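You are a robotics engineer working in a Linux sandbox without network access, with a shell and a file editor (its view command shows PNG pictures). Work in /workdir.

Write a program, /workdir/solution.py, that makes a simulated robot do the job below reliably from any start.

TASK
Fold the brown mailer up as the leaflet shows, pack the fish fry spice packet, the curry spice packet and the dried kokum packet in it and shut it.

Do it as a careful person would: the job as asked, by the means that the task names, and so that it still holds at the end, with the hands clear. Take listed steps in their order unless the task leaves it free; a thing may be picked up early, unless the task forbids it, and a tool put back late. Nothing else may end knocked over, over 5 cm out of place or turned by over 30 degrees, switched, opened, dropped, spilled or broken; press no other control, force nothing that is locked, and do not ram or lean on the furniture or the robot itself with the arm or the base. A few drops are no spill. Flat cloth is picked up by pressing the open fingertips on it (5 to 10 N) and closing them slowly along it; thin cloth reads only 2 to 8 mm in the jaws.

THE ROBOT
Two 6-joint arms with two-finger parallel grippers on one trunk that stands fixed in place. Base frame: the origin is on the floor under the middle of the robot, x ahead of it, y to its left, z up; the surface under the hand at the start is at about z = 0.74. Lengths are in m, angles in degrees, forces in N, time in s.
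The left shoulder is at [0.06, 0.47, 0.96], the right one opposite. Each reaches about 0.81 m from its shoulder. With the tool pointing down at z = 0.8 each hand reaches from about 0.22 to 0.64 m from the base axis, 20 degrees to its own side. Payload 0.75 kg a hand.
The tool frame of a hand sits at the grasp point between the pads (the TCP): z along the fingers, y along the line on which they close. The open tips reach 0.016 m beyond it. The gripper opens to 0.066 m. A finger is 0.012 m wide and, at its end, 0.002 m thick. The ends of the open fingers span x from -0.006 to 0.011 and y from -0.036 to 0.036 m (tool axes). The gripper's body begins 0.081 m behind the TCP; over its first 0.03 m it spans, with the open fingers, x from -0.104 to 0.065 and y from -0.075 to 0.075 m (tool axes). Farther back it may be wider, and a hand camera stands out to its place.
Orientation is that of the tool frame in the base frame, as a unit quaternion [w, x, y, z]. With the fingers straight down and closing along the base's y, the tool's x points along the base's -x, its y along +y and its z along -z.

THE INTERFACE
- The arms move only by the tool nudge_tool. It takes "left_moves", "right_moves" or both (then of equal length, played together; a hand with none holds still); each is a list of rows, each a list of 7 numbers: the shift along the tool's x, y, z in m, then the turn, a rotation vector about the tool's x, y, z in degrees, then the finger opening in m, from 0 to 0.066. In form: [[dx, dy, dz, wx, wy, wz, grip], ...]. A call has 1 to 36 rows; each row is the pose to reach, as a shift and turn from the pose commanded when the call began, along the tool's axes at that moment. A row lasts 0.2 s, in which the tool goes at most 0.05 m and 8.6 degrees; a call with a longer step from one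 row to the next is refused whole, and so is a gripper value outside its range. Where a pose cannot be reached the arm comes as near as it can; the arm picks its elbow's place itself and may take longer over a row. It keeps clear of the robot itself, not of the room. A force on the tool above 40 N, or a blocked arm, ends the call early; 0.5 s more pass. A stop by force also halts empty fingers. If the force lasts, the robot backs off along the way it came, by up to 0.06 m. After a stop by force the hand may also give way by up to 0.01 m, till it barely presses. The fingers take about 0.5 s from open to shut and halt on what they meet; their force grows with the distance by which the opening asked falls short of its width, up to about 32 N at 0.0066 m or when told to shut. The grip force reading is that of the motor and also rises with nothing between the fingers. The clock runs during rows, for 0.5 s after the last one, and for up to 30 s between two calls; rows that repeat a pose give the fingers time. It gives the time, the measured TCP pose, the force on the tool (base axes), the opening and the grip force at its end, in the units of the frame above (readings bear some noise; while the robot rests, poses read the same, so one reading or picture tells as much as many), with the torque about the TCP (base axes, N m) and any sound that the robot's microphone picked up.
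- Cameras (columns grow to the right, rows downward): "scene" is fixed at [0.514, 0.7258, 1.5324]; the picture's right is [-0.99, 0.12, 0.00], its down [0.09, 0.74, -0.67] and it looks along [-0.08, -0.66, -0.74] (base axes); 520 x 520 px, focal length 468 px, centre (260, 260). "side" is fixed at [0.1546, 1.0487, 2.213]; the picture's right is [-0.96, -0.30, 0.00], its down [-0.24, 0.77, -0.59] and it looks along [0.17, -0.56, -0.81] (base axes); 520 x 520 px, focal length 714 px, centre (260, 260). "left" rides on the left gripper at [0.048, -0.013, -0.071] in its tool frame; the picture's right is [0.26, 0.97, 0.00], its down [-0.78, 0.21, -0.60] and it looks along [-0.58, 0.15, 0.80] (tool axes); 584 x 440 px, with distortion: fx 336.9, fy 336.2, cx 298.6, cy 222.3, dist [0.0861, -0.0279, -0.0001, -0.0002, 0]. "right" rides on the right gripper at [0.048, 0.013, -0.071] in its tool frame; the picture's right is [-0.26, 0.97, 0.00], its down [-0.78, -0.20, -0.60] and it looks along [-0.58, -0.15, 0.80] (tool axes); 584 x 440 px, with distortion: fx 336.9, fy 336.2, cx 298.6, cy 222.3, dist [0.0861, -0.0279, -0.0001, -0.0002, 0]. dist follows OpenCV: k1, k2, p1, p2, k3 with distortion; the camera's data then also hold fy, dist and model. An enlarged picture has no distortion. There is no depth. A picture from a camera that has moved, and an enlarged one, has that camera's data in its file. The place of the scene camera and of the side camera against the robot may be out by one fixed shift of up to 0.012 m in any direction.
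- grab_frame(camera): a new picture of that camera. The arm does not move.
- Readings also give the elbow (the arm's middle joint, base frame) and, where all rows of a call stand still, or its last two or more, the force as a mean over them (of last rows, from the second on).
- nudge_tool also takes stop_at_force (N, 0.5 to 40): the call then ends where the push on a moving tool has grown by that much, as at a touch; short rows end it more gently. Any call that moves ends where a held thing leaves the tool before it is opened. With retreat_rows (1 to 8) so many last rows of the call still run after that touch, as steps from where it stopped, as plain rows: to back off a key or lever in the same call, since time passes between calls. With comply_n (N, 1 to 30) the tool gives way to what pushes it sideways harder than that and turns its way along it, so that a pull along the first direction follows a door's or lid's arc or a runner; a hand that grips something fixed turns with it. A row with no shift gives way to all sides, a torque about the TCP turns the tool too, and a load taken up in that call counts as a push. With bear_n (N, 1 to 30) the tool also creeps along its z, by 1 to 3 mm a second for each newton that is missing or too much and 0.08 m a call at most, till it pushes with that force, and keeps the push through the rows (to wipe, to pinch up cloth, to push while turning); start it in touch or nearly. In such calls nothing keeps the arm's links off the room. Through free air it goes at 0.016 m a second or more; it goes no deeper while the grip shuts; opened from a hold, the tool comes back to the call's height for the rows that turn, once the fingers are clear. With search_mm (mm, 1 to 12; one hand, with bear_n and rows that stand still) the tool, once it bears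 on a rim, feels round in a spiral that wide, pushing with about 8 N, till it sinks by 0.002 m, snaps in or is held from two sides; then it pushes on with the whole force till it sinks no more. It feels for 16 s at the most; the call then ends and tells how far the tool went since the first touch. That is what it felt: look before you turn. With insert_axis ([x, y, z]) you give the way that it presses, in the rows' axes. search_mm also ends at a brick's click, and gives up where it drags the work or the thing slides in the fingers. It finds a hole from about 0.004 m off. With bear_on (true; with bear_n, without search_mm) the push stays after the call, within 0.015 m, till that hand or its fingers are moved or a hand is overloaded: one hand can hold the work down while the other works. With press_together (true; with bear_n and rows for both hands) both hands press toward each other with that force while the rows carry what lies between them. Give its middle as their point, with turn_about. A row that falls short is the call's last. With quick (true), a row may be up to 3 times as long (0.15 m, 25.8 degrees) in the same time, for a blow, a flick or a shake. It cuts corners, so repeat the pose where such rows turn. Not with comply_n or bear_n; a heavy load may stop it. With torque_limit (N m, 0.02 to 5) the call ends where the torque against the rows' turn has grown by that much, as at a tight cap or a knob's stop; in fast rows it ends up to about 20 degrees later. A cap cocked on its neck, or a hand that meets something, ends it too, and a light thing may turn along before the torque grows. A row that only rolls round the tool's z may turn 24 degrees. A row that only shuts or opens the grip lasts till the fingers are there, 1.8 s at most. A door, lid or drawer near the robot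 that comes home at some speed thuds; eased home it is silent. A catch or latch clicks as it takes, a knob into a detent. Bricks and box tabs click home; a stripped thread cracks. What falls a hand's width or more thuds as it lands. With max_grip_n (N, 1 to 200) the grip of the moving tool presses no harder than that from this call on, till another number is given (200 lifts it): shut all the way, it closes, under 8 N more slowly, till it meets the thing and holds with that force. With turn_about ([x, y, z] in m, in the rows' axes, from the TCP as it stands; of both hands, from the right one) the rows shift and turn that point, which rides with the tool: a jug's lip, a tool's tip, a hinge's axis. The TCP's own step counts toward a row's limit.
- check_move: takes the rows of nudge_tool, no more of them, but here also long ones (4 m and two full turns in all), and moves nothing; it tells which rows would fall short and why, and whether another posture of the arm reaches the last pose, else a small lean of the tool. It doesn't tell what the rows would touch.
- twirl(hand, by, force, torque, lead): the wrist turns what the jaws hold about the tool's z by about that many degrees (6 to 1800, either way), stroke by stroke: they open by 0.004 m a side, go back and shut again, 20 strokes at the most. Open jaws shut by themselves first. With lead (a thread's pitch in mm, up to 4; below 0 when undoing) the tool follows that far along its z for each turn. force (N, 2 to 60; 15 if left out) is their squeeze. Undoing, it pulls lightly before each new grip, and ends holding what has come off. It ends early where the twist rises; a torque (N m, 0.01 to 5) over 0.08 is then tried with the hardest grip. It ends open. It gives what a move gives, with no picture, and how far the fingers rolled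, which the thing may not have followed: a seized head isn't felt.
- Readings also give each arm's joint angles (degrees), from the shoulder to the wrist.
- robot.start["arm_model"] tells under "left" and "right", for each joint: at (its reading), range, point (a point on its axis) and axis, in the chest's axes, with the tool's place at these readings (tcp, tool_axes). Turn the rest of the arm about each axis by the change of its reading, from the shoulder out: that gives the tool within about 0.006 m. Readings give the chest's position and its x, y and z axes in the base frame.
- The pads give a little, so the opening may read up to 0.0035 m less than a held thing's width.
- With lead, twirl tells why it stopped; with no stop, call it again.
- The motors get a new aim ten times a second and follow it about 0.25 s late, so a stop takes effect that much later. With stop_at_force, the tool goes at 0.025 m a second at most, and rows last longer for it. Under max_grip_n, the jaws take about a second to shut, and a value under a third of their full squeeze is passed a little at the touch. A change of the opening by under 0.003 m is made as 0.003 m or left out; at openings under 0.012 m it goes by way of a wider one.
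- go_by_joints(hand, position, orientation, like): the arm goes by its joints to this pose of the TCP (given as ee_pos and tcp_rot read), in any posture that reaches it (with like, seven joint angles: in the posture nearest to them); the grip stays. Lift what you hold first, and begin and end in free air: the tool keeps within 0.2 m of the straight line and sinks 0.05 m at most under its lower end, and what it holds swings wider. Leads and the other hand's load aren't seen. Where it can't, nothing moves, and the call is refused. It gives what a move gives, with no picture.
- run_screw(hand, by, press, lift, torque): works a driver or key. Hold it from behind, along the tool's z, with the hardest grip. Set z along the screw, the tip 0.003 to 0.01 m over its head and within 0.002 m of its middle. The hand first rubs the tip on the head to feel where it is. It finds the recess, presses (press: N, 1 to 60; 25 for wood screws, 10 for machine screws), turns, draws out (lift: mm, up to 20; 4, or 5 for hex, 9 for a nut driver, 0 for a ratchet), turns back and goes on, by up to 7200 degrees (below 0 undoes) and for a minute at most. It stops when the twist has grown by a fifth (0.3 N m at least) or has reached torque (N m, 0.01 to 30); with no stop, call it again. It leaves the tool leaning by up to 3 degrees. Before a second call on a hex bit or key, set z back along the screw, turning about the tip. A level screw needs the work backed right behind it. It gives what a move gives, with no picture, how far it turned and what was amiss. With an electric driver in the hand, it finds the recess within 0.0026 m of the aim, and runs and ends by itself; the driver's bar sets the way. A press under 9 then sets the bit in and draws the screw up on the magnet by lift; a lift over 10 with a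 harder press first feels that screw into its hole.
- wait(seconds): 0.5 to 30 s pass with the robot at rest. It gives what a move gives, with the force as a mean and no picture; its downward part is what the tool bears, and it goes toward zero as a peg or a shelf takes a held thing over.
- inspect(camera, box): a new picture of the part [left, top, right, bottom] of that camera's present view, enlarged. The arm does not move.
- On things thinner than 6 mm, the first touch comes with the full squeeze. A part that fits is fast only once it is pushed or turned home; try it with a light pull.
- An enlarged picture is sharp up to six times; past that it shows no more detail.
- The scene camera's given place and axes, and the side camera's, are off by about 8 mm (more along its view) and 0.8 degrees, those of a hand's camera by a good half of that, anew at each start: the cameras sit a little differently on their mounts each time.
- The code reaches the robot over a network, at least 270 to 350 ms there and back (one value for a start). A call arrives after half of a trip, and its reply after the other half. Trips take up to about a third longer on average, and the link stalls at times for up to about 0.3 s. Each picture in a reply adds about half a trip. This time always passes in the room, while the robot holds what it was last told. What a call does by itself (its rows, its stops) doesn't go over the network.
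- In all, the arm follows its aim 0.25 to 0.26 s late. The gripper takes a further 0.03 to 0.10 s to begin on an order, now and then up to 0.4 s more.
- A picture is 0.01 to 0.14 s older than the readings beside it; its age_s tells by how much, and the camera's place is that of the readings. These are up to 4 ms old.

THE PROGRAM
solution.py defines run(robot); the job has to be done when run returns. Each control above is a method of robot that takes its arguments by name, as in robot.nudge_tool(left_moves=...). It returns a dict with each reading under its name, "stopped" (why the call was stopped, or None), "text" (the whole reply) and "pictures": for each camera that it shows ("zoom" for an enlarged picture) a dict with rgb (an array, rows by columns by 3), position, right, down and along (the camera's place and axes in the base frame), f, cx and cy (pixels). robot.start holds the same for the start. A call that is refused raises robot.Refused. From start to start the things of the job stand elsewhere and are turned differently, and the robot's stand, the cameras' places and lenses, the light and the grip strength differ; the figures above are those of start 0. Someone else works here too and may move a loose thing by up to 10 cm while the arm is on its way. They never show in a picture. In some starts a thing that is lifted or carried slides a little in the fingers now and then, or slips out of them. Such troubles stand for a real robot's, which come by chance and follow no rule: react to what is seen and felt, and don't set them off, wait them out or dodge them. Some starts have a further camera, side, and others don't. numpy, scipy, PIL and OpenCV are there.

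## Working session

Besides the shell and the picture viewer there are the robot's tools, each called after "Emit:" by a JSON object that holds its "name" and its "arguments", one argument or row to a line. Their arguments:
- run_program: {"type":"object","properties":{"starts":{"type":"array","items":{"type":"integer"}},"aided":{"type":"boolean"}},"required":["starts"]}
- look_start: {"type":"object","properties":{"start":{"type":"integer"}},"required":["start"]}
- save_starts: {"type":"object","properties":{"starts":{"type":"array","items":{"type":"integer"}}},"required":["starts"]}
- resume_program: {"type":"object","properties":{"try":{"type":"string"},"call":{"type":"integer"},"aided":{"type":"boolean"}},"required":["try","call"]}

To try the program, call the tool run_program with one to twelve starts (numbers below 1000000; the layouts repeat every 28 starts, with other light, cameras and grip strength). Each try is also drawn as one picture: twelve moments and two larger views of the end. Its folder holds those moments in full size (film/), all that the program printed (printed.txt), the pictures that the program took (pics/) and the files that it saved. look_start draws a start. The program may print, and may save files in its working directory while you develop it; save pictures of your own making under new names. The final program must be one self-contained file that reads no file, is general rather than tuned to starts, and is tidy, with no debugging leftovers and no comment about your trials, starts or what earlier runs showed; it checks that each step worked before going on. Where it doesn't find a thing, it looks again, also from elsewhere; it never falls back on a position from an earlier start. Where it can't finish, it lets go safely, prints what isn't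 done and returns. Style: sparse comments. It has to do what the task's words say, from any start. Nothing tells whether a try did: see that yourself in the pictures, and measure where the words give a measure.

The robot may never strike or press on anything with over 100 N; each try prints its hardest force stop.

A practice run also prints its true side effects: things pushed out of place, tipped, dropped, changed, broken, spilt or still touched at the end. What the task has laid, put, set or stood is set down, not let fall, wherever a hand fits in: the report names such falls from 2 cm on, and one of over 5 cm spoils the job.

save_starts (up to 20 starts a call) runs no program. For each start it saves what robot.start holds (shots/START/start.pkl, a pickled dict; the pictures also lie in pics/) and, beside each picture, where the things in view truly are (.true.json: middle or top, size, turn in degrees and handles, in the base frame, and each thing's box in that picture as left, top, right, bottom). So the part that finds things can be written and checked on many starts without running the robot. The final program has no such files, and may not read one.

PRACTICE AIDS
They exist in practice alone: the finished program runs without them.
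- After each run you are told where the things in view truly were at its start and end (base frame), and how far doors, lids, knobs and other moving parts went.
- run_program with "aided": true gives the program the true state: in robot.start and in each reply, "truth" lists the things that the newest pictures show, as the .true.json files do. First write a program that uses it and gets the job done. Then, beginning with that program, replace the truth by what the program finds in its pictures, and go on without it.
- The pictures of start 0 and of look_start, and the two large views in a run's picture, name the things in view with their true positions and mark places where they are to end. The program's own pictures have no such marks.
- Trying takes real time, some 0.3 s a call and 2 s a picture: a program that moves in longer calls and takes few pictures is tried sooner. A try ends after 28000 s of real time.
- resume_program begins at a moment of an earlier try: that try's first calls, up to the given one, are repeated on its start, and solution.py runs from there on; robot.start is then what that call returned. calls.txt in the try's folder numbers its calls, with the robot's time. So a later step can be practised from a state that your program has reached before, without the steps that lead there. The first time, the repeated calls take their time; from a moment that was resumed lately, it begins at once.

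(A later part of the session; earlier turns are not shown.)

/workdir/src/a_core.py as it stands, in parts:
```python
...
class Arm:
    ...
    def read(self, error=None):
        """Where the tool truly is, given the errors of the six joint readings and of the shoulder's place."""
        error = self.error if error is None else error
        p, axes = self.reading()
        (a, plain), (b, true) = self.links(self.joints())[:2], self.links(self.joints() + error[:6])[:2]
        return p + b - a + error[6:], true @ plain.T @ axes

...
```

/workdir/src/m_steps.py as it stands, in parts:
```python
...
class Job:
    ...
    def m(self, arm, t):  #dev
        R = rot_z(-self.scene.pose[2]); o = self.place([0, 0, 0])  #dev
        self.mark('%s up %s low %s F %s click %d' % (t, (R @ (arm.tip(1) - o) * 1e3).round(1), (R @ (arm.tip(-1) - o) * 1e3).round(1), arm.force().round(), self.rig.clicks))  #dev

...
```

```bash
cd /workdir && for r in 080_start6 082_start13 073_start13 079_start13 082_start17 082_start21 082_start2 080_start22 080_start23; do echo $r; grep -B4 -A2 "farthest.*back=1[0-9][0-9]" runs/$r/log.txt | grep -v "^##" | cut -c1-150; done
```

```text
080_start6
71 128s l [567 354 835] [ 0 -2  1] F [5 1 0] w2.0  | 406 246 -1 -8/0 back=38 lwing=23
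72 136s l [412 378 847] [ 8  1 24] F [-2  5 23] w3.0  | 400 250 -1 -4/0 back=141 lbe=-12 lid=-52 lwing=-19 rbe=-12 rwing=-8
73 144s l [407 377 842] [ 3  1 19] F [-3  3 19] w2.6  | 400 250 -1 -4/0 back=146 lbe=-24 lid=-54 lwing=-20 rbe=-24 rwing=-16
74 146s l [519 366 853] [-3  2 -5] F [-6 -2 -1] w2.0  | 404 248 0 -6/0 back=78 lbe=-10 lid=-28 lwing=-5 rbe=-10
75 148s l [523 366 856] [ 2  1 -2] F [-4 -1  1] w36.0  | 404 247 -1 -6/0 back=78 lbe=-10 lid=-28 lwing=-4 rbe=-10
082_start13
74 133s l [532 359 839] [-1 -1  0] F [ 2  0 -1] w2.1  | 384 232 -1 -3/0 back=39 lwing=22
75 141s l [377 367 839] [ 5  1 16] F [-3  4 22] w2.4  | 379 234 -1 0/0 back=145 lbe=-21 lid=-54 lwing=-16 rbe=-21 rwing=-22
76 148s l [376 367 837] [ 4  0 14] F [-2  3 19] w2.4  | 379 234 -1 0/0 back=147 lbe=-28 lid=-56 lwing=-16 rbe=-28 rwing=-23
77 150s l [487 364 853] [-4  0 -5] F [-4 -1 -3] w2.1  | 382 233 0 -2/1 back=79 lbe=-13 lid=-29 lwing=-5 rbe=-13
78 152s l [487 363 852] [-4 -1 -5] F [-2 -1  1] w36.0  | 383 233 -1 -3/0 back=79 lbe=-13 lid=-29 lwing=-4 rbe=-13
073_start13
107 190s l [548 357 838] [-1 -1  0] F [3 1 0] w2.1  | 397 235 -1 -4/0 back=39 lwing=22
108 198s l [394 369 843] [ 4  1 18] F [-3  4 23] w2.8  | 391 238 -1 -1/0 back=144 lbe=-17 lid=-54 lwing=-19 rbe=-17 rwing=-16
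109 204s l [392 369 840] [ 2  1 15] F [-4  3 17] w2.8  | 391 238 -1 -1/0 back=146 lbe=-27 lid=-56 lwing=-19 rbe=-27 rwing=-19
110 207s l [505 365 853] [-3  1 -5] F [-5  0 -2] w2.1  | 395 236 0 -3/0 back=78 lbe=-12 lid=-29 lwing=-5 rbe=-12
111 209s l [505 365 853] [-3  1 -5] F [0 0 0] w36.0  | 395 236 -1 -3/0 back=78 lbe=-12 lid=-29 lwing=-4 rbe=-12
079_start13
92 161s l [558 356 834] [-1 -1  0] F [1 0 0] w2.1  | 402 235 -1 -5/0 back=37 lwing=21
93 169s l [402 371 846] [ 7  1 22] F [-3  4 23] w2.8  | 395 239 -1 -1/0 back=142 lbe=-13 lid=-52 lwing=-19 rbe=-13 rwing=-14
94 176s l [397 371 839] [ 2  1 16] F [-4  5 19] w2.8  | 395 239 -1 -1/0 back=148 lbe=-31 lid=-58 lwing=-20 rbe=-31 rwing=-20
95 179s l [510 366 853] [-3  2 -5] F [-6  0 -2] w2.1  | 400 237 0 -4/0 back=79 lbe=-14 lid=-29 lwing=-5 rbe=-14
96 181s l [510 366 853] [-3  2 -5] F [0 0 0] w36.0  | 400 237 -1 -4/0 back=79 lbe=-14 lid=-29 lwing=-3 rbe=-14
082_start17
67 118s l [535 361 836] [-1  0 -1] F [ 2 -1  0] w2.0  | 388 232 -1 -2/0 back=38 lwing=21
68 126s l [380 368 843] [ 6  3 20] F [-3  4 22] w2.9  | 381 235 -1 2/0 back=144 lbe=-16 lid=-54 lwing=-18 rbe=-16 rwing=-18
69 133s l [376 367 836] [ 2  3 13] F [-3  6 19] w2.9  | 382 235 -1 2/0 back=150 lbe=-39 lid=-60 lwing=-19 rbe=-38 rwing=-23
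70 136s l [491 364 854] [-2  0 -4] F [-5  0 -3] w2.0  | 388 233 0 -2/0 back=80 lbe=-18 lid=-30 lwing=-4 rbe=-18
71 137s l [493 363 856] [ 1 -1 -2] F [-1 -2  0] w36.0  | 388 233 -1 -2/0 back=80 lbe=-18 lid=-30 lwing=-2 rbe=-18
082_start21
66 118s l [539 358 840] [ 0 -1  1] F [4 1 0] w1.9  | 391 235 -1 -2/0 back=40 lwing=22
67 126s l [383 367 842] [ 4  2 19] F [-4  6 26] w2.7  | 385 238 -1 1/0 back=149 lbe=-34 lid=-59 lwing=-18 rbe=-34 rwing=-22
68 133s l [382 366 840] [ 3  2 17] F [-5  6 24] w2.7  | 385 238 -1 1/0 back=151 lbe=-44 lid=-60 lwing=-19 rbe=-39 rwing=-23
69 136s l [496 368 856] [-2  4 -2] F [-3  1 -2] w1.9  | 387 237 0 0/0 back=78 lbe=-22 lid=-28 lwing=-6 rbe=-19
70 137s l [498 366 858] [1 3 0] F [-2  0  1] w35.9  | 388 237 -1 0/0 back=78 lbe=-22 lid=-28 lwing=-3 rbe=-19
082_start2
76 133s l [553 349 834] [-1 -1  0] F [ 4  1 -1] w1.9  | 392 229 -1 -5/0 back=37 lwing=22
77 141s l [395 366 845] [ 5  2 22] F [-6  6 21] w2.9  | 382 234 -1 0/0 back=142 lbe=-13 lid=-56 lwing=-21 rbe=-13 rwing=-10
78 148s l [388 364 838] [-2  0 15] F [-7  5 20] w2.9  | 382 233 -1 0/0 back=150 lbe=-38 lid=-61 lwing=-22 rbe=-38 rwing=-18
79 150s l [506 358 854] [-2  1 -3] F [-6  0 -2] w1.9  | 390 229 0 -4/1 back=78 lbe=-18 lid=-31 lwing=-6 rbe=-18
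80 153s l [506 357 855] [-2  0 -3] F [-2  0  1] w35.8  | 390 229 -1 -4/0 back=79 lbe=-18 lid=-31 lwing=-4 rbe=-18
080_start22
64 111s l [540 363 838] [-1  0  2] F [0 0 0] w1.9  | 386 238 -1 -2/0 back=39 lwing=22
65 119s l [387 369 847] [ 8  1 24] F [-3  4 24] w2.8  | 382 239 -1 0/0 back=146 lbe=-23 lid=-57 lwing=-17 rbe=-23 rwing=-23
66 126s l [383 369 841] [ 5  1 18] F [-3  3 25] w2.8  | 382 239 -1 0/0 back=151 lbe=-45 lid=-62 lwing=-17 rbe=-38 rwing=-27
67 129s l [495 371 855] [-2  4 -3] F [-4  0 -1] w1.9  | 382 239 0 0/0 back=79 lbe=-23 lid=-30 lwing=-6 rbe=-19
68 131s l [495 371 855] [-2  3 -2] F [-1  0  0] w36.0  | 383 239 -1 0/0 back=79 lbe=-23 lid=-30 lwing=-4 rbe=-19
080_start23
62 111s l [563 355 836] [ 0 -1  1] F [ 2  0 -1] w1.9  | 400 242 -1 -7/0 back=38 lwing=22
63 119s l [409 376 847] [ 8  1 24] F [-4  4 23] w2.9  | 395 244 -1 -5/0 back=145 lbe=-21 lid=-56 lwing=-17 rbe=-21 rwing=-19
64 126s l [405 375 841] [ 4  1 18] F [-4  5 24] w2.9  | 395 244 -1 -5/0 back=151 lbe=-44 lid=-61 lwing=-18 rbe=-38 rwing=-23
65 129s l [518 370 855] [-2  6 -2] F [-4  1  0] w1.9  | 395 244 -1 -5/0 back=77 lbe=-22 lid=-29 lwing=-6 rbe=-19
66 130s l [519 368 857] [ 0  3 -1] F [-2  0  2] w35.8  | 395 244 -1 -5/0 back=77 lbe=-22 lid=-29 lwing=-4 rbe=-19
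```

```bash
cd /workdir && sed -n '/>> pack/,$p' runs/080_start25/notes.txt | cut -c1-170 | sed 's/ [lr][fb]e=[-0-9()?]*//g; s/ [lr]\(out\|top\|in\)=[-0-9()?]*//g; s/ front=[-0-9()?]*//'
```

```text
235 476s >> pack
237 look r 124/m108 2 3 0.8 back=90(89) lid=-33(-32) rwing=
glance fish 0.94 -1 4 4 1 curr 0.94 0 4 6 1 drie 0.94 9 4 -6 1
glance fish 0.97 3 5 1 1 curr 0.48 5 5 -1 1 drie 0.00 
glance fish 0.98 4 10 -4 1 curr 0.77 5 5 -0 0 drie 0.73 3 6 -2 1
248 down [ 0.3  0.2 -1.8] | 331 109 0 2/0 lwing=-3 rwing=-8
249 gripped 55.4 | 331 109 0 2/0 lwing=-3 rwing=-8
254 laid [-1.4 -0.5  1.3] w 55.4 | 331 109 -1 2/0 back=89 lid=-32
258 look r 130/m114 2 3 1.1 back=90(89) lid=-34(-32) rwing=
inside curry 0.961866098661007 2 6 -2 0 in box [ 0.  5. 11.] yaw 92 tilt 0
glance fish 0.40 18 90 -45 -49 drie 0.86 1 7 -0 1
264 down [-0.5  0.3 -1.4] | 332 109 -1 2/0 lid=-32 lwing=-3 rwing=-8
265 gripped 55.4 | 332 109 -1 2/0 lid=-32 lwing=-3 rwing=-8
270 laid [-0.6 -0.6  1.4] w 55.4 | 332 109 -1 2/0 back=89 lid=-32 rwing=-8
274 look r 139/m121 1 3 1.2 back=90(89) lid=-34(-32) rwing=
inside dried kokum 0.8802631428548491 2 6 -0 1 in box [ 1. -6. 27.] yaw 89 tilt 0
glance fish 0.97 5 6 -1 1
glance fish 0.94 -3 5 8 1
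glance fish 0.97 2 6 0 1
290 down [ 0.4  0.4 -1.1] | 332 109 -1 2/0 lwing=-3 rwing=-8
291 gripped 55.4 | 332 109 -1 2/0 lwing=-3 rwing=-8
296 laid [-1.7  0.   1.5] w 55.4 | 332 109 -1 2/0 back=89 lid=-32
300 look r 127/m59 2 3 1.1 back=90(89) lid=-33(-32) rwing=-
inside fish fry 0.9727835225970987 1 3 4 0 in box [-2. -1. 43.] yaw 91 tilt 0
301 590s >> fold_tuck
307 look l 77/m59 0 5 1.5 back=90(89) lid=-33(-32) tuck=-4 lwing=-3(-3)
hold off [ 0. -4.  7.]
310 pinched 1.8 | 330 106 0 2/0 back=89 lid=-34 lwing=-3 rwing=-8 tuck=-2
312 farthest w 1.8 | 331 105 0 2/0 lid=16 lwing=-11 rwing=-8 tuck=128
317 look l 8/89/84/86/m7/m41/m69/m73 2 7 0.4 back=90(90) tuck=72(74) lwing=4(-3)
317 628s >> left_wing
320 flap pinched 3.4 | 332 103 0 2/0 lid=6 lwing=172 rwing=-8
321 flap free | 332 102 -1 2/0 back=90 lid=4 lwing=95 rwing=-8
322 644s >> right_wing
328 look r 110/m90 3 6 1.6 back=90(90) lid=2(4) tuck=78(74) lwing=93(95)? rtop
hold off [-2.  3.  7.]
331 flap pinched 0.0 | 322 104 -1 -3/0 lid=6 lwing=95 rwing=2 tuck=73
332 flap free | 314 103 -1 -8/0 lid=5 lwing=95 rwing=2
334 look r 28/33/31/m17/m23/m9 25 7 12.0 back=90(91) lid=10(5) tuck=74(73) lwing=92(95)?
337 flap pinched 0.0 | 310 102 -1 -10/0 lid=5 lwing=95 rwing=2 tuck=73
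338 flap free | 309 102 -1 -11/0 lid=5 lwing=95 rwing=2
340 look r 35/40/35/m23/m36/m26 33 4 16.1 back=90(91) lid=10(5) tuck=74(73) lwing=87(95)? rbe
343 flap pinched 0.0 | 303 102 -1 -14/0 lid=5 lwing=95 rwing=2 tuck=73
344 flap free | 302 102 -1 -14/0 back=91 lid=5 lwing=95 rwing=2
346 look r 30/36/21/m-14/m5/m1 32 -1 17.7 back=90(91) lid=10(5) tuck=75(73) lwing=84(95)? rbe
TROUBLE the right wing does not fold in [('right_wing', 1562), ('fold_wing', 1554)]
347 704s >> trouble1
355 look l 4/2/13/m85/m91/m87 3 3 1.1 back=90(91) lid=6(5) tuck=69(73) lwing=97(95) ro
355 719s >> fold_tuck1
358 look l 131/m114 2 4 1.2 back=90(91) lid=7(5) tuck=69(73) lwing=93(95) rtop
361 wall held 8.6 | 304 101 0 -14/0 back=90 lid=-5 lwing=92 tuck=113
362 carried | 301 103 1 -13/1 back=90 lid=-5 lwing=92 tuck=113
364 carried | 319 103 0 0/1 back=89 lid=-5 lwing=91 tuck=113
368 look l 120/m108 4 4 1.2 back=90(89) lid=-4(-4) tuck=71(74) lwing=90(93) rt
368 742s >> left_wing1
368 742s >> right_wing1
374 look r 108/m91 2 4 1.2 back=90(89) lid=-5(-4) tuck=77(74) lwing=91(93) rto
hold off [-1.  2.  6.]
377 flap pinched 0.0 | 323 103 -1 -7/0 lid=6 lwing=93 rwing=4 tuck=73
378 flap free | 313 102 -1 -12/0 lid=5 lwing=93 rwing=4
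380 look r 50/46/58/m93/m88/m60 1 5 1.1 back=90(91) lid=7(5) tuck=71(73) lwing=89(93)?
383 flap pinched 4.7 | 309 102 0 -15/0 lid=9 lwing=93 rwing=172 tuck=73
384 flap free | 309 102 -1 -15/0 lwing=93 rwing=94
387 788s >> shut1
389 look l 79/m81 3 2 1.1 back=90(90) lid=4(1) tuck=66(73) lwing=96(93)
391 astride | 309 103 -1 -15/0 back=90 lwing=93 rwing=94 tuck=73
392 tuck in | 309 103 -1 -15/0 back=91 lid=32 lwing=93 rwing=94 tuck=118
393 ((50, 116, 0.036, 0.038), array([-0.002, -0.001,  0.002])) | 309 103 -1 -15/0 back=91 lid=44 lwing=93 rwing=94 tuck=119
394 ((66, 111, 0.036, 0.035), array([-0.002, -0.002,  0.001])) | 309 103 0 -15/0 back=91 lid=62 lwing=93 rwing=94 tuck=115
395 ((73, -12), array([ 0.003, -0.   ,  0.002])) | 308 104 -1 -15/0 back=91 lid=65 lwing=93 rwing=94 tuck=107
396 ((82, 0), array([ 0.002, -0.   ,  0.   ])) | 308 105 -1 -15/0 back=91 lid=78 lwing=93 rwing=94 tuck=100
397 ((91, 8), array([ 0.002, -0.   ,  0.   ])) | 308 105 -1 -15/0 back=91 lid=88 lwing=93 rwing=94 tuck=91
398 pressed 1 | 307 105 -1 -15/0 back=91 lid=92 lwing=93 rwing=94 tuck=88
399 left | 307 105 -1 -15/0 back=91 lid=91 lwing=93 rwing=94 tuck=88
401 look l 16/14/39/63/m-2/m-4/m42/m41 5 -1 1.0 back=90(91) lid=93(91) tuck=90(88)? lwing=92(93)? rf
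407 826s >> end
END 307 105 -1 -15/0 lwing=93 rwing=94
```

```bash
cd /workdir && cat src/c_sight.py
```

```text
# ---------------------------------------------------------------- fitting shapes to pictures

class Picture:
    """A camera picture as brightness and warmth of colour, with the dark robot masked out."""

    def __init__(self, shot):
        self.rgb = shot['rgb']
        self.place = np.array(shot['position'], float)
        self.axes = np.column_stack([shot['right'], shot['down'], shot['along']])
        self.focal = np.array([shot['f'], shot.get('fy', shot['f'])])
        self.centre = np.array([shot['cx'], shot['cy']]) - 0.5
        self.bend = shot.get('dist', (0, 0))[:2]
        self.logs = np.log(cv2.GaussianBlur(self.rgb.astype(np.float32), (0, 0), 0.7) + 4)
        self.light = self.logs.mean(2)
        self.warm = self.logs[..., 0] - self.logs[..., 2]
        tint = np.maximum(0, cv2.GaussianBlur(self.warm, (0, 0), 2) - np.percentile(self.warm, 20) - 0.05)
        dark = (self.light + 3 * tint < np.percentile(self.light, 75) - 0.9).astype(np.uint8)
        dark = cv2.morphologyEx(dark, cv2.MORPH_OPEN, np.ones((7, 7)))
        self.free = 1 - cv2.dilate(dark, np.ones((9, 9))).astype(np.float32)

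    def pixels(self, points):
        """Where points given in the camera's axes appear."""
        flat = points[..., :2] / np.maximum(points[..., 2:], 1e-3)
        square = np.minimum((flat ** 2).sum(-1, keepdims=True), 1.5)
        return flat * (1 + self.bend[0] * square + self.bend[1] * square ** 2) * self.focal + self.centre

    def hide(self, points):
        """Mask out a solid whose corners are given in the camera's axes."""
        hull = cv2.convexHull(self.pixels(points).round().astype(np.int32))
        cv2.fillConvexPoly(self.free, hull, 0)
        cv2.polylines(self.free, [hull], True, 0, 7)

    def sample(self, layer, pixels):
        flat = pixels.reshape(len(pixels), -1, 2).astype(np.float32)
        values = cv2.remap(layer, flat[..., 0], flat[..., 1], cv2.INTER_LINEAR)
        return values.reshape(pixels.shape[:-1] + layer.shape[2:])

    def across(self, ends, normals, offsets, *layers):
        """Mean profiles of the layers across line pieces."""
        line = ends[:, :1] + (ends[:, 1:] - ends[:, :1]) * np.linspace(0, 1, 9)[:, None]
        grid = line[:, :, None] + (offsets[..., None] * normals[:, None])[:, None]
        return [self.sample(layer, grid).mean(1) for layer in layers]


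def drop(profiles, width):
    """Height of a downward step at each place of the profiles."""
    return -2.5 * width * gaussian_filter1d(profiles, width, axis=1, order=1)


def dip(profiles, width):
    return 2.8 * width ** 2 * gaussian_filter1d(profiles, width, axis=1, order=2)


def peaks(scores, offsets, count=5):
    """Offsets and heights of each profile's highest peaks."""
    before, here, after = scores[:, :-2], scores[:, 1:-1], scores[:, 2:]
    heights = np.where((here > before) & (here >= after) & (before > 0) & (after > 0), here, 0)
    places = offsets[:, 1:-1] + (offsets[:, 1:2] - offsets[:, :1]) * (before - after) / np.minimum(
        2 * (before - 2 * here + after), -1e-6)
    best = np.argsort(-heights, 1)[:, :count]
    return np.take_along_axis(places, best, 1), np.take_along_axis(heights, best, 1)


def associate(slopes, places, odds, noise, mean, cov, beam=60):
    """Kalman filter over the pieces that follows the likeliest choices among their peaks."""
    means, covs, scores = mean[None], cov[None], np.zeros(1)
    for i in np.argsort(-odds.max(1) ** 2 / (odds.sum(1) + 1)):
        gains = covs @ slopes[i]
        spread = (gains @ slopes[i] + noise[i] ** 2)[:, None]
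        errors = places[i] - (means @ slopes[i])[:, None]
        options = np.log(odds[i] + 1e-9) - errors ** 2 / (2 * spread) - np.log(2 * np.pi * spread) / 2
        options = np.column_stack([options, np.full(len(means), MISSED)])
        settled = spread < 4 * noise[i] ** 2
        options[settled & (options < options.max(1, keepdims=True))] = -np.inf
        options += scores[:, None]
        best = np.argsort(-options.ravel())[:beam]
        parent, choice = np.divmod(best[options.ravel()[best] > options.max() - 25], options.shape[1])
        step = gains[parent] / spread[parent] * (choice < odds.shape[1])[:, None]
        means = means[parent] + step * errors[parent, choice % odds.shape[1]][:, None]
        covs = covs[parent] - step[:, :, None] * gains[parent][:, None]
        scores = options[parent, choice]
    return means[0], covs[0], scores[0]


MISSED = -0.7


def fit(picture, shape, mean, cov, limit=60, rounds=3):
    """Improve an estimate so that the shape's lines lie on those of the picture.

    shape(x) picks line pieces and returns a function that gives their ends in the camera's axes,
    a point on the inner side of each, and a function that rates profiles across them.
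    """
    x, result = mean, (mean, cov, 0.0)
    for turn in range(rounds):
        ends_at, inner, rate = shape(x)
        points = ends_at(x)
        ends = picture.pixels(points)
        middle, run = ends.mean(1), ends[:, 1] - ends[:, 0]
        length = np.linalg.norm(run, axis=1)
        normals = run[:, ::-1] * [1, -1] / (length[:, None] + 1e-9)
        normals *= np.where(((picture.pixels(inner) - middle) * normals).sum(1) > 0, -1, 1)[:, None]
        slopes = np.column_stack([((picture.pixels(ends_at(x + 1e-5 * e)).mean(1) - middle) * normals).sum(1) / 1e-5
                                  for e in np.eye(len(x))])
        doubt = np.sqrt(((slopes @ cov) * slopes).sum(1))
        reach = np.clip(3 * doubt, 5, limit) if turn < rounds - 1 else np.full(len(doubt), 5)
        spacing = np.clip(0.0008 * picture.focal[0] / np.maximum(points[:, :, 2].mean(1), 0.02), 1, 2.5)
        offsets = spacing[:, None] * np.arange(-reach.max() - 6, reach.max() + 7)
        scores, worth, noise = rate(ends, normals, offsets)
        scores = scores * (np.abs(offsets) < (reach + 3 * spacing)[:, None])
        places, heights = peaks(scores, offsets)
        odds = worth[:, None] * np.minimum(heights, 1.3) ** 2 * np.minimum(length / 15, 1)[:, None]
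        use = (points[:, :, 2].min(1) > 0.03) & (length > 4) & (odds.max(1) > 0.5)
        if not use.any():
            break
        step, after, score = associate(slopes[use], places[use], odds[use], (noise * spacing)[use], mean - x, cov)
        picture.shown = ends, normals, use, places, odds, slopes @ step  #dev
        x = x + step
        result = x, after, score
    return result


def cut_lines():
    """Short pieces of the blank's edges and creases: panel, both ends, outward direction, is a crease."""
    pieces = []
    for index, (name, (_, _, _, outline)) in enumerate(PANELS.items()):
        corners = np.array(outline)
        hinges = [(np.array(point), np.array(axis)) for other, (parent, point, axis, _) in PANELS.items()
                  if parent and name in (other, parent)]
        for a, b in zip(corners, np.roll(corners, -1, 0)):
            length = np.linalg.norm(b - a)
            way = (b - a) / length
            out = way[::-1] * [1, -1]
            out *= np.sign(out @ (a - corners.mean(0)))
            crease = [i for i, (point, axis) in enumerate(hinges) if abs(axis @ out) < 1e-6 and abs((a - point) @ out) < 1e-3]
            if length < 0.018 or crease and (name == 'base' or crease[0] > 0):
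                continue
            cuts = np.linspace(0.003, length - 0.003, max(1, round(length / 0.024)) + 1)
            pieces += [(index, [a + way * s, a + way * t], out, bool(crease)) for s, t in zip(cuts, cuts[1:])]
    base = list(PANELS).index('base')
    pieces += [(base, [(-0.009, y), (0.009, y)], (0, np.sign(y)), True) for y in (SLOT, -SLOT)]
    panel, ends, out, crease = map(np.array, zip(*pieces))
    return panel, np.pad(ends, ((0, 0), (0, 0), (0, 1))), np.pad(out, ((0, 0), (0, 1))), crease


SLOT = 0.0972
LINES = cut_lines()


def depths(rays, axes, shifts):
    """How far along the rays, in their own lengths, each panel is met."""
    result = np.full((len(PANELS), len(rays)), np.inf)
    for i, (_, _, _, outline) in enumerate(PANELS.values()):
        t = (shifts[i] @ axes[i][:, 2]) / (rays @ axes[i][:, 2] + 1e-12)
        local = ((rays * t[:, None] - shifts[i]) @ axes[i])[:, None, :2] - outline
        sides = np.roll(outline, -1, 0) - np.array(outline)
        turns = np.sign(sides[:, 0] * local[..., 1] - sides[:, 1] * local[..., 0])
        inside = (np.abs(turns.sum(1)) == len(outline)) & (t > 0)
        result[i, inside] = t[inside]
    return result


def mailer_shape(picture, placed, angles):
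    """The mailer's visible lines; placed(x) gives each panel's axes and shift in the camera's axes."""
    def shape(x):
        panel, ends, out, crease = LINES
        bend = np.clip(np.r_[0, angles(x)][panel], -100, 100) * crease
        axes, shifts = placed(x)
        middle = np.einsum('nij,nj->ni', axes[panel], ends.mean(1)) + shifts[panel]
        outward = np.einsum('nij,nj->ni', axes[panel], out)
        facing = -np.sign((axes[panel][:, :, 2] * middle).sum(1))
        distance = np.linalg.norm(middle, axis=1)
        seen = depths(middle, axes, shifts).min(0) > 1 - 0.005 / distance
        backed = np.isfinite(depths(middle + outward * 0.004, axes, shifts).min(0))
        slant = -(outward * middle).sum(1) / distance * ~crease
        mitre = UP - out * np.tan(np.radians(bend / 2))[:, None]
        pick = np.r_[np.flatnonzero(seen), np.flatnonzero(seen & (slant > 0.25))]
        cut = np.arange(len(pick)) >= seen.sum()
        side = np.where((slant[pick] > 0) & ~cut, -1, 1) * facing[pick]
        ends = ends[pick] + (side[:, None] * HALF * mitre[pick])[:, None]
        panel, crease, backed, bent = panel[pick], crease[pick], backed[pick], np.abs(bend[pick]) > 20
        raised = (middle[pick] - shifts[0]) @ axes[0][:, 2] > 0.004

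        def ends_at(y):
            axes, shifts = placed(y)
            return np.einsum('nij,nkj->nki', axes[panel], ends) + shifts[panel][:, None]

        def rate(pixels, normals, offsets):
            light, warm, free = picture.across(pixels, normals, offsets, picture.light, picture.warm, picture.free)
            outline = (1.5 * drop(warm, 1.6) - 0.5 * drop(warm, 4.5)) / 0.18
            line = dip(light, 1.8) / np.where(crease, 0.06, 0.15)[:, None]
            step = drop(light, 1.2) / 0.2
            outline = np.maximum(outline, step / 4 * raised[:, None])
            scores = np.select([kind[:, None] for kind in (cut, crease & bent, crease, backed)],
                               [0.6 * step, 0.5 * line + 1.5 * np.abs(step), line, np.maximum(line, np.abs(step))], outline)
            scores = scores * (minimum_filter1d(free, 5, axis=1) > 0.8)
            return scores, np.where(crease | backed | cut, 15, 40), np.where(backed & ~crease, 1.3, 0.9)

        return ends_at, (middle - outward * 0.004)[pick], rate
    return shape


def finger_edge(side, front, outer, back):
    """Point on one of an open finger's four long edges, so far back from its tip, in the tool's axes."""
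    return [0.0075 + 0.215 * back if front else -0.002 - 0.346 * back,
            side * (0.0357 + 0.4 * back if outer else 0.033 + 0.092 * back), 0.016 - back]


def finger_shape(picture, seen):
    """The outline of the open fingers; seen(x, points) takes points from the tool's axes to the camera's."""
    ends = []
    for side in (1, -1):
        ends += [[finger_edge(side, edge, edge, back + step) for step in (0.001, 0.008)]
                 for edge in (True, False) for back in (0, 0.008, 0.016, 0.024)]
        ends += [[(x + step, side * 0.033, 0.016) for step in (0, 0.0038)] for x in (-0.001, 0.0028)]
    ends = np.array(ends)
    back = 0.02 - ends[:, :, 2].mean(1)
    inner = np.column_stack([np.full(len(ends), 0.003), np.sign(ends[:, 0, 1]) * (0.034 + 0.2 * back), 0.016 - back])

    def rate(pixels, normals, offsets):
        light, = picture.across(pixels, normals, offsets, picture.light)
        within = ((pixels > 3) & (pixels < np.array(picture.light.shape[::-1]) - 4)).all((1, 2))
        return -drop(light, 1.0) / 0.7 * within[:, None], np.full(len(light), 60), np.full(len(light), 0.8)

    return lambda x: (lambda y: seen(y, ends), seen(x, inner), rate)


def covered(picture, axes, shifts):
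    """Warmth of the unmasked pixels within the outline of panels that are given in the camera's axes."""
    mask = np.zeros(picture.free.shape, np.uint8)
    for (_, _, _, outline), turn, shift in zip(PANELS.values(), axes, shifts):
        cv2.fillConvexPoly(mask, picture.pixels(outline @ turn[:, :2].T + shift).round().astype(np.int32), 1)
    return picture.warm[(mask * picture.free > 0.5) & (picture.light > np.percentile(picture.light, 75) - 0.6)]


def find_mailer(picture, place, axes, angles, guess, shift, turn):
    """The place and turn near a guess at which the mailer's outline best matches a picture."""
    panel, ends, out, crease = LINES
    pick = ~crease | (np.abs(np.r_[0, list(angles.values())][panel]) > 20)
    turns, shifts = (np.array(a)[panel[pick]] for a in zip(*frames(angles).values()))
    layers = np.dstack([cv2.GaussianBlur(picture.warm, (0, 0), 2), picture.free])

    def rate(pose, xs, width):
        spots = np.array([(pose[0] + x, pose[1] + y, TABLE) for x in xs for y in xs]) - place
        inner, outer = (picture.sample(layers, picture.pixels(
            (spots @ axes)[:, None] + (np.einsum('nij,nj->ni', turns, (ends.mean(1) + d * out)[pick]) + shifts)
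            @ rot_z(pose[2]).T @ axes)) for d in (-width, width))
        scores = (np.clip(inner[..., 0] - outer[..., 0], -0.2, 0.2) * inner[..., 1] * outer[..., 1]).sum(1)
        return scores.max(), (*(spots[scores.argmax()] + place)[:2], pose[2])

    def best(pose, shift, turn, width):
        return sorted((rate((*pose[:2], pose[2] + yaw), np.arange(-shift, shift + 1e-6, width), width)
                       for yaw in np.arange(-turn, turn + 1, 400 * width)), reverse=True)

    return np.array(max(best(pose, 0.012, 4, 0.004)[0] for _, pose in best(guess, shift, turn, 0.012)[:4])[1])


class Scene:
    """One joint estimate of the arms' and cameras' errors, the mailer's place and its creases' angles."""

    CREASES = list(PANELS)[1:]
    ARM = [0.4, 0.4, 0.5, 2.5, 2.5, 2.5] + [0.0025] * 3 + [0.005] * 3 + [0.005] * 3
    JITTER = [0.0008] * 3 + [0.003] * 3
    POSE = slice(30, 33)

    def __init__(self, rig):
        self.rig = rig
        self.cov = np.diag(self.ARM * 2 + [1, 1, 90] + [0.2] * len(self.CREASES)) ** 2
        self.x = np.zeros(len(self.cov))
        self.mounted, self.level, self.locked = set(), {}, set()

    @property
    def pose(self):
        return self.x[self.POSE].copy()

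    @property
    def angles(self):
        return dict(zip(self.CREASES, self.x[33:]))

    def assume(self, index, value, doubt):
        self.x[index] = value
        self.cov[index] = self.cov[:, index] = 0
        self.cov[index, index] = doubt ** 2

    def expect(self, doubt, **angles):
        for name, angle in angles.items():
            self.assume(33 + self.CREASES.index(name), angle, doubt)

    def lock(self, **angles):
        self.expect(0.7, **angles)
        self.locked.update(angles)

    def expect_pose(self, pose=None, shift=0.006, turn=2.5):
        for i, (value, doubt) in enumerate(zip(self.pose if pose is None else pose, (shift, shift, turn))):
            self.assume(30 + i, value, doubt)

    def camera(self, arm, picture):
        """Functions of the estimate: the camera's place and axes in the tool's frame and in the room."""
        p, axes = arm.reading()
        place, turned = axes.T @ (picture.place - p), axes.T @ picture.axes
        first = 0 if arm.side > 0 else 15

        def on_tool(x):
            return place + x[first + 9:first + 12], rot(x[first + 12:first + 15]) @ turned

        def in_room(x):
            (p, axes), (c, view) = arm.read(x[first:first + 9]), on_tool(x)
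            jitter = np.r_[x[len(self.x):], np.zeros(6)]
            return p + axes @ c + jitter[:3], rot(jitter[3:6]) @ axes @ view

        return on_tool, in_room

    def snap(self, arm):
        """Take a picture with the fingers open; the first ones also show how the camera sits on the hand."""
        picture = Picture(self.rig.robot.grab_frame(camera=arm.name)['pictures'][arm.name])
        on_tool, in_room = self.camera(arm, picture)

        def seen(x, points):
            place, axes = on_tool(x)
            return (points - place) @ axes

        if arm not in self.mounted:
            x, cov, score = fit(picture, finger_shape(picture, seen), self.x, self.cov)
            note(f'fingers {score:.0f}')  #dev
            if score > 25:
                self.x, self.cov = x, cov
                self.mounted.add(arm)
        for side in (1, -1):
            picture.hide(seen(self.x, np.array([finger_edge(side, front, outer, back) for front in (True, False)
                                                for outer in (True, False) for back in (0, 0.055)])))
        self.latest = picture, in_room
        return self.latest

    def packet(self, name, height):
        """Fit a packet to the latest picture."""
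        picture, in_room = self.latest
        return find_packet(picture, *in_room(self.x), name, height)

    def loosen(self):
        """Allow for the mailer having shifted and its raised panels having settled."""
        raised = [name not in self.locked and on(self.angles, name, *np.mean(PANELS[name][3], 0))[2] > 0.004
                  for name in self.CREASES]
        self.cov += np.diag(np.r_[np.zeros(30), 0.003, 0.003, 1, 3 * np.array(raised)]) ** 2

    def look(self, arm, shift=0.11, turn=28, trust=0, **guesses):
        """Fit the mailer to a new picture from this hand, and tell whether it was made out.

        It may have gone by shift and turn. Guesses give for some creases a row of angles to start from;
        the last of them is the likeliest, and is favoured by trust.
        """
        picture, in_room = self.snap(arm)
        n, fits, before = len(self.x), [], (self.x, self.cov)

        def placed(x):
            place, axes = in_room(x)
            yaw, origin = rot_z(x[32]), np.array([x[30], x[31], TABLE])
            turns, shifts = map(np.array, zip(*frames(dict(zip(self.CREASES, x[33:]))).values()))
            return axes.T @ yaw @ turns, (shifts @ yaw.T + origin - place) @ axes

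        BEFORE.append(dict(x=self.x.copy(), cov=self.cov.copy(), shot=len(SHOTS) - 1, guesses=dict(guesses, shift=shift, turn=turn), level=dict(self.level)))  #dev
        starts = [dict(zip(guesses, angles)) for angles in zip(*guesses.values())] or [{}]
        spot = find_mailer(picture, *in_room(self.x), {**self.angles, **starts[-1]}, self.pose, shift, turn)
        far = np.abs((spot - self.pose) / [0.005, 0.005, 2.5]).max() > 1
        for moved, angles in product((False, True) if far else (False,), starts):
            self.x, self.cov = (a.copy() for a in before)
            self.expect(9, **angles)
            if moved:
                self.expect_pose(spot, 0.02, 3)
            x, cov, score = fit(picture, mailer_shape(picture, placed, lambda x: x[33:n]), np.r_[self.x, np.zeros(6)],
                                block_diag(self.cov, np.diag(self.JITTER) ** 2), 25 if moved else 60)
            warmth = covered(picture, *placed(x))
            card = np.clip((warmth - self.level.get(arm.name, -np.inf)) / 0.05, -1, 1).sum() / 400
            odds = card * (arm.name in self.level) - 12 * moved + trust * (angles is starts[-1])
            fits.append((score + odds, score, x[:n], cov[:n, :n], warmth))
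            fits[-1] += (getattr(picture, 'shown', None), moved)  #dev
        _, score, x, cov, warmth = max(fits, key=lambda result: result[0])[:5]
        self.scores = ['%s%.0f' % ('m' * f[-1], f[0] - max(fits, key=lambda result: result[0])[0] + score) for f in fits]  #dev
        self.picture, self.score, picture.shown, self.card = picture, score, *max(fits, key=lambda result: result[0])[5:]  #dev
        found = score >= 24
        self.x, self.cov = (x, cov) if found else before
        if found:
            self.level[arm.name] = np.percentile(warmth, 35) - 0.085
            self.rig.left.error, self.rig.right.error = x[:9], x[15:24]
        self.report(arm)  #dev
        return found
```

```bash
cd /workdir && cat > tools/wings.py <<'E'
import sys,glob,re
for pre in sys.argv[1:]:
  for d in sorted(glob.glob('/workdir/runs/'+pre+'*')):
    t=open(d+'/log.txt').read()
    if '>> right_wing' not in t: continue
    o=[]
    for a,b,h in(('left_wing','right_wing','r'),('right_wing','shut','l')):
        pre_,s=t.split('>> '+a)[0],t.split('>> '+a)[1].split('>> '+b)[0]
        k=s.split('flap pinched')[0].splitlines()
        hold=[l for l in (pre_.splitlines()+k) if re.match(r'\d+ \d+s '+h,l)][-1]
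        yaws=[m[1] for l in s.splitlines() if re.match(r'\d+ \d+s',l) for m in [re.search(r'\| \S+ \S+ \S+ (\S+)/',l)] if m]
        o.append('%s F%s e%s yaw %s→%s n%d'%(a,re.search(r'F \[(.*?)\]',hold)[1],re.search(r'\] \[(.*?)\] F',hold)[1],yaws[0] if yaws else '',yaws[-1] if yaws else '',s.count('flap pinched')))
    print(d[-11:],*o,sep=' | ')
E
python3 tools/wings.py 073 079 080 | cut -c1-200
```

```text
/073_start1 | left_wing F-1  0 18 e-1 -2  2 yaw 2→2 n1 | right_wing F-2  2 20 e-4  3 -1 yaw 2→2 n1
073_start12 | left_wing F2 5 6 e-1 -3  0 yaw 3→2 n1 | right_wing F-3  1 23 e-2  2  2 yaw 2→3 n1
073_start14 | left_wing F1 5 9 e 1 -4  0 yaw 1→2 n2 | right_wing F-5  5 24 e-4  2  1 yaw 2→1 n1
073_start15 | left_wing F2 6 7 e-1 -3  0 yaw 1→3 n2 | right_wing F 1 -3 11 e-3  0  0 yaw 3→-4 n2
073_start16 | left_wing F2 4 8 e 0 -2  0 yaw 2→3 n1 | right_wing F-4  2 20 e-4  1  1 yaw 3→4 n1
073_start19 | left_wing F2 5 6 e 1 -1  0 yaw 1→2 n1 | right_wing F-5  5 26 e-3  2  0 yaw 2→2 n1
073_start20 | left_wing F1 5 6 e-2 -4  0 yaw 1→2 n1 | right_wing F-1 -1 18 e-2  2  1 yaw 2→-9 n3
/073_start9 | left_wing F-2 -3 17 e 2 -2  2 yaw 2→2 n1 | right_wing F-4  3 22 e-3  1  0 yaw 2→2 n1
/079_start0 | left_wing F3 6 6 e 1 -3  0 yaw 2→3 n1 | right_wing F-4  6 25 e-1  1  1 yaw 3→3 n1
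079_start13 | left_wing F4 5 5 e 1 -3  0 yaw 3→4 n1 | right_wing F-1 -1 19 e-2  1  1 yaw 4→3 n1
079_start17 | left_wing F0 3 9 e-1 -3  0 yaw 2→3 n1 | right_wing F-1 -1 20 e-4  3 -1 yaw 3→1 n1
079_start18 | left_wing F-2 -3 18 e 2 -3  2 yaw 2→3 n1 | right_wing F-5  5 24 e-4  2  0 yaw 3→2 n1
079_start21 | left_wing F-1 -2 17 e 1 -2  1 yaw 0→1 n1 | right_wing F-5  7 24 e-2  2 -1 yaw 1→0 n1
079_start22 | left_wing F2 5 6 e 0 -3  0 yaw 2→4 n1 | right_wing F-2  1 23 e-2  1  2 yaw 4→3 n1
079_start23 | left_wing F1 3 9 e-2 -1  0 yaw 1→2 n1 | right_wing F-1 -1 14 e-3  2  0 yaw 2→0 n1
079_start24 | left_wing F0 2 8 e 2 -5  0 yaw 0→1 n1 | right_wing F-3 -2 24 e-1  1  2 yaw 1→0 n1
079_start26 | left_wing F3 4 7 e 1 -2  0 yaw 1→2 n1 | right_wing F-6  6 27 e-2  1  1 yaw 2→2 n1
079_start27 | left_wing F3 6 7 e 1 -3  0 yaw 4→5 n1 | right_wing F-2  1 19 e-2  1 -1 yaw 5→4 n1
/079_start5 | left_wing F2 5 6 e 0 -4  0 yaw 0→0 n1 | right_wing F-1 -1 21 e-3  2  1 yaw 0→-1 n1
/079_start7 | left_wing F3 5 6 e 1 -3  0 yaw 0→1 n1 | right_wing F-1 -1 21 e-2  0  1 yaw 1→0 n1
080_start17 | left_wing F-4 -5 20 e-1 -2  2 yaw 2→3 n1 | right_wing F-4  2 20 e-3  2  0 yaw 3→1 n1
/080_start2 | left_wing F2 6 5 e 2 -2  0 yaw 3→4 n1 | right_wing F-4  3 22 e-2  1  0 yaw 4→4 n1
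080_start21 | left_wing F2 5 7 e 1 -3  0 yaw 1→2 n1 | right_wing F-1 -1 20 e-3  1  1 yaw 2→0 n1
080_start22 | left_wing F0 2 8 e-1 -2  0 yaw 3→3 n1 | right_wing F 0  0 12 e-3  3  0 yaw 3→2 n1
080_start23 | left_wing F2 4 8 e-2 -1  0 yaw 2→3 n1 | right_wing F-1  0 12 e-2  2  0 yaw 3→3 n1
080_start25 | left_wing F2 3 8 e 0 -4  0 yaw 2→2 n1 | right_wing F 2 -4 12 e-1  1  0 yaw 2→-4 n3
080_start26 | left_wing F3 5 7 e 1 -2  0 yaw 2→3 n1 | right_wing F-6  6 26 e-2  1  0 yaw 3→2 n1
080_start27 | left_wing F2 5 6 e 1 -4  0 yaw 2→3 n1 | right_wing F-5  5 23 e-5  0  0 yaw 3→2 n1
```

```bash
cd /workdir && for r in 080_start25 073_start15 073_start20 080_start22 080_start23 080_start26; do echo $r; sed -n '/>> right_wing/,/flap free/p' runs/$r/log.txt | grep -v "^##" | head -11 | tail -9| sed 's/ [lr][fb]e=[-0-9()?]*//g; s/ [lr]\(out\|top\|in\)=[-0-9()?]*//g; s/ front=[-0-9()?]*//' | cut -c1-130; done
```

```text
080_start25
325 648s l [297 205 831] [-1 -1  2] F [-2 -1 22] w0.0  | 331 103 -1 1/0 lwing=95 rwing=-8
326 649s l [297 207 831] [-1  1  0] F [ 2 -4 12] w0.0  | 331 103 2 1/2 lwing=95 rwing=-8
327 653s r [261 -76 924] [0 0 0] F [1 3 0] w65.8  | 331 104 1 1/1 back=90 lid=4 lwing=95 rwing=-8 tuck=74
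329 657s r [429 -74 901] [ 1 -1  3] F [-3  0  0] w0.0  | 330 104 1 1/1 back=90 lid=4 lwing=95 rwing=-8 tuck=74
330 661s r [382  23 876] [ 6 -4  2] F [-1 -3  2] w32.0  | 322 104 -1 -3/0 lid=17 lwing=95 rwing=8
331 664s r [383  25 876] [0 0 2] F [-3 -3  0] w0.0  | 322 104 -1 -3/0 lid=6 lwing=95 rwing=2 tuck=73
332 666s r [374 -46 894] [ 0 -1  1] F [ 3  2 -2] w54.6  | 314 103 -1 -8/0 lid=5 lwing=95 rwing=2
369 745s l [307 205 913] [ 0  1 -1] F [2 1 0] w0.0  | 328 103 -1 -4/0 back=89 lid=-4 lwing=93 tuck=74
370 746s l [306 204 837] [0 0 1] F [1 0 1] w0.0  | 328 103 -1 -4/0 back=89 lid=-4 lwing=93 tuck=74
073_start15
314 630s l [294 195 912] [-1 -1 -2] F [ 3 -1 -2] w0.0  | 332 92 -1 3/0 lwing=99 rwing=-9 tuck=77
315 631s l [293 194 835] [-2 -1 -2] F [0 1 0] w0.0  | 332 92 -1 3/0 lwing=99 rwing=-9
316 633s l [293 194 831] [-2 -2  3] F [-5  1 23] w0.0  | 332 92 -1 3/0 lwing=99 rwing=-9
317 634s l [293 196 831] [-3  0  0] F [ 1 -3 11] w0.0  | 332 93 0 3/1 lwing=99 rwing=-9
318 637s r [265 -88 925] [0 0 1] F [ 2  3 -1] w65.9  | 332 93 0 3/0 back=90 lwing=99 tuck=77
320 641s r [437 -87 899] [ 1 -3  2] F [-3 -2  0] w0.0  | 332 93 0 3/0 back=90 lwing=99 rwing=-9 tuck=77
321 645s r [397   0 874] [ 17 -14   0] F [-1 -8  3] w33.1  | 332 96 3 3/2 lwing=99 rwing=28
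322 647s r [389   9 876] [ 1 -3  2] F [-3 -3  1] w0.0  | 331 97 -1 3/0 lid=10 lwing=99 rwing=26
323 650s r [381 -59 894] [ 0 -1  1] F [ 4  3 -2] w54.4  | 317 94 -1 -5/0 lid=5 lwing=99 rwing=24
073_start20
317 622s l [291 208 829] [-2  2  1] F [-1 -1 18] w0.0  | 324 107 -1 2/0 lwing=94 rwing=-8
318 625s r [254 -78 925] [-2 -1  0] F [1 4 0] w66.1  | 324 107 -1 2/0 back=90 lwing=94 tuck=75
320 629s r [428 -74 898] [ 4 -3  0] F [-2 -2  1] w0.0  | 324 107 -1 2/0 back=90 lwing=94 rwing=-8 tuck=75
321 634s r [382  21 877] [12 -8  3] F [-1 -6  2] w32.6  | 323 107 -1 2/0 lid=20 lwing=93 rwing=25
322 636s r [378  26 876] [1 0 2] F [-2 -2  1] w0.0  | 323 107 -1 2/0 lid=12 lwing=93 rwing=25 tuck=74
323 639s r [370 -45 892] [ 1 -1 -1] F [ 3  2 -3] w54.4  | 310 104 -1 -5/0 lid=5 lwing=93 rwing=25
362 721s r [ 299 -222  981] [-1 -2  1] F [-1  0  1] w65.9  | 309 107 -1 -13/0 back=91 lid=91 lwing=89 tuck=89
364 723s l [283 317 941] [-1  1  1] F [0 0 2] w65.5  | 309 107 -1 -13/0 back=91 lid=91 lwing=89 tuck=89
366 726s l [272 135 897] [-2 -2 -1] F [-1  3  0] w65.5  | 309 107 -1 -13/0 back=91 lid=91 lwing=89 rwing=93 tuck=89
080_start22
296 573s l [295 212 914] [-2  2  0] F [ 2  0 -2] w0.0  | 326 117 -1 3/0 lid=3 lwing=94 rwing=-12 tuck=74
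297 575s l [293 212 836] [-3  2  0] F [0 0 1] w0.0  | 326 117 -1 3/0 lwing=94 rwing=-12
298 576s l [293 213 830] [-3  3  2] F [-6  6 27] w0.0  | 326 116 -1 3/0 lwing=94 rwing=-12
299 577s l [293 213 831] [-3  3  0] F [ 0  0 12] w0.0  | 326 116 -1 3/0 lwing=94 rwing=-12
300 580s r [265 -73 922] [ 0 -1 -3] F [ 2  3 -1] w65.7  | 326 116 -1 3/0 back=90 lid=3 lwing=94 tuck=74
302 584s r [428 -65 900] [2 0 0] F [-3 -2  0] w0.0  | 326 117 -1 3/0 back=90 lid=3 lwing=94 rwing=-12 tuck=74
303 589s r [373  33 871] [ 0 -2 -1] F [-3 -4  1] w32.9  | 324 116 -1 2/0 lid=-2 lwing=94 rwing=132
304 591s r [374  33 872] [-6  1 -1] F [-3 -2  1] w4.7  | 324 116 0 2/0 lid=7 lwing=94 rwing=172
305 594s r [373 -39 891] [ 1 -1 -1] F [ 3  2 -1] w55.5  | 324 116 -1 2/0 lwing=94 rwing=94
080_start23
301 590s l [293 203 838] [-1  1  2] F [1 0 0] w0.0  | 325 107 -1 3/0 lwing=94 rwing=-10
LEAN left 0.0 -170.0 [0.3  0.19 0.82]
302 592s l [292 204 831] [-2  1  3] F [-6  6 26] w0.0  | 325 107 -1 3/0 lwing=94 rwing=-10
303 592s l [292 204 831] [-2  2  0] F [-1  0 12] w0.0  | 325 107 -1 3/0 lwing=94 rwing=-10
304 596s r [259 -80 924] [ 0  0 -1] F [ 1  4 -2] w65.6  | 325 107 -1 3/0 back=90 lid=3 lwing=94 tuck=75
306 599s r [425 -75 899] [ 0 -2  0] F [-4 -2  0] w0.0  | 325 107 -1 3/0 back=90 lid=3 lwing=94 rwing=-10 tuck=75
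307 604s r [372  25 872] [ 0 -1  0] F [-3 -5  1] w33.0  | 325 108 -1 3/0 lwing=94 rwing=127
308 606s r [375  26 874] [-3  2  0] F [-3 -3  2] w4.5  | 325 108 -1 3/0 lid=6 lwing=94 rwing=172 tuck=74
309 609s r [371 -47 892] [0 0 0] F [ 3  3 -2] w55.0  | 325 108 -1 3/0 lwing=94 rwing=94
080_start26
317 625s l [292 209 914] [-1 -1 -1] F [ 1 -1 -2] w0.0  | 324 114 -1 3/0 lid=4 lwing=93 rwing=-10 tuck=72
318 626s l [292 209 838] [-1 -1  1] F [0 0 2] w0.0  | 324 114 -1 3/0 lwing=93 rwing=-10
319 628s l [290 211 829] [-2  1  0] F [-6  6 26] w0.0  | 324 114 -1 3/0 lwing=93 rwing=-10
320 631s r [254 -72 924] [ 0  0 -1] F [2 3 0] w66.0  | 324 114 -1 3/0 back=90 lid=4 lwing=93 tuck=72
322 635s r [418 -70 901] [ 2 -1  1] F [-4 -3  1] w0.0  | 324 114 -1 3/0 back=90 lid=4 lwing=93 rwing=-10 tuck=72
323 640s r [365  29 871] [ 1 -3 -1] F [-2 -5  0] w33.0  | 322 113 -1 2/0 lid=-2 lwing=93 rwing=128
324 642s r [368  30 873] [-3  1  0] F [-3 -4  1] w4.4  | 323 113 -1 2/0 lid=7 lwing=93 rwing=172
325 645s r [363 -42 891] [ 0  0 -1] F [ 2  3 -2] w55.4  | 323 113 -1 2/0 lwing=93 rwing=93
```

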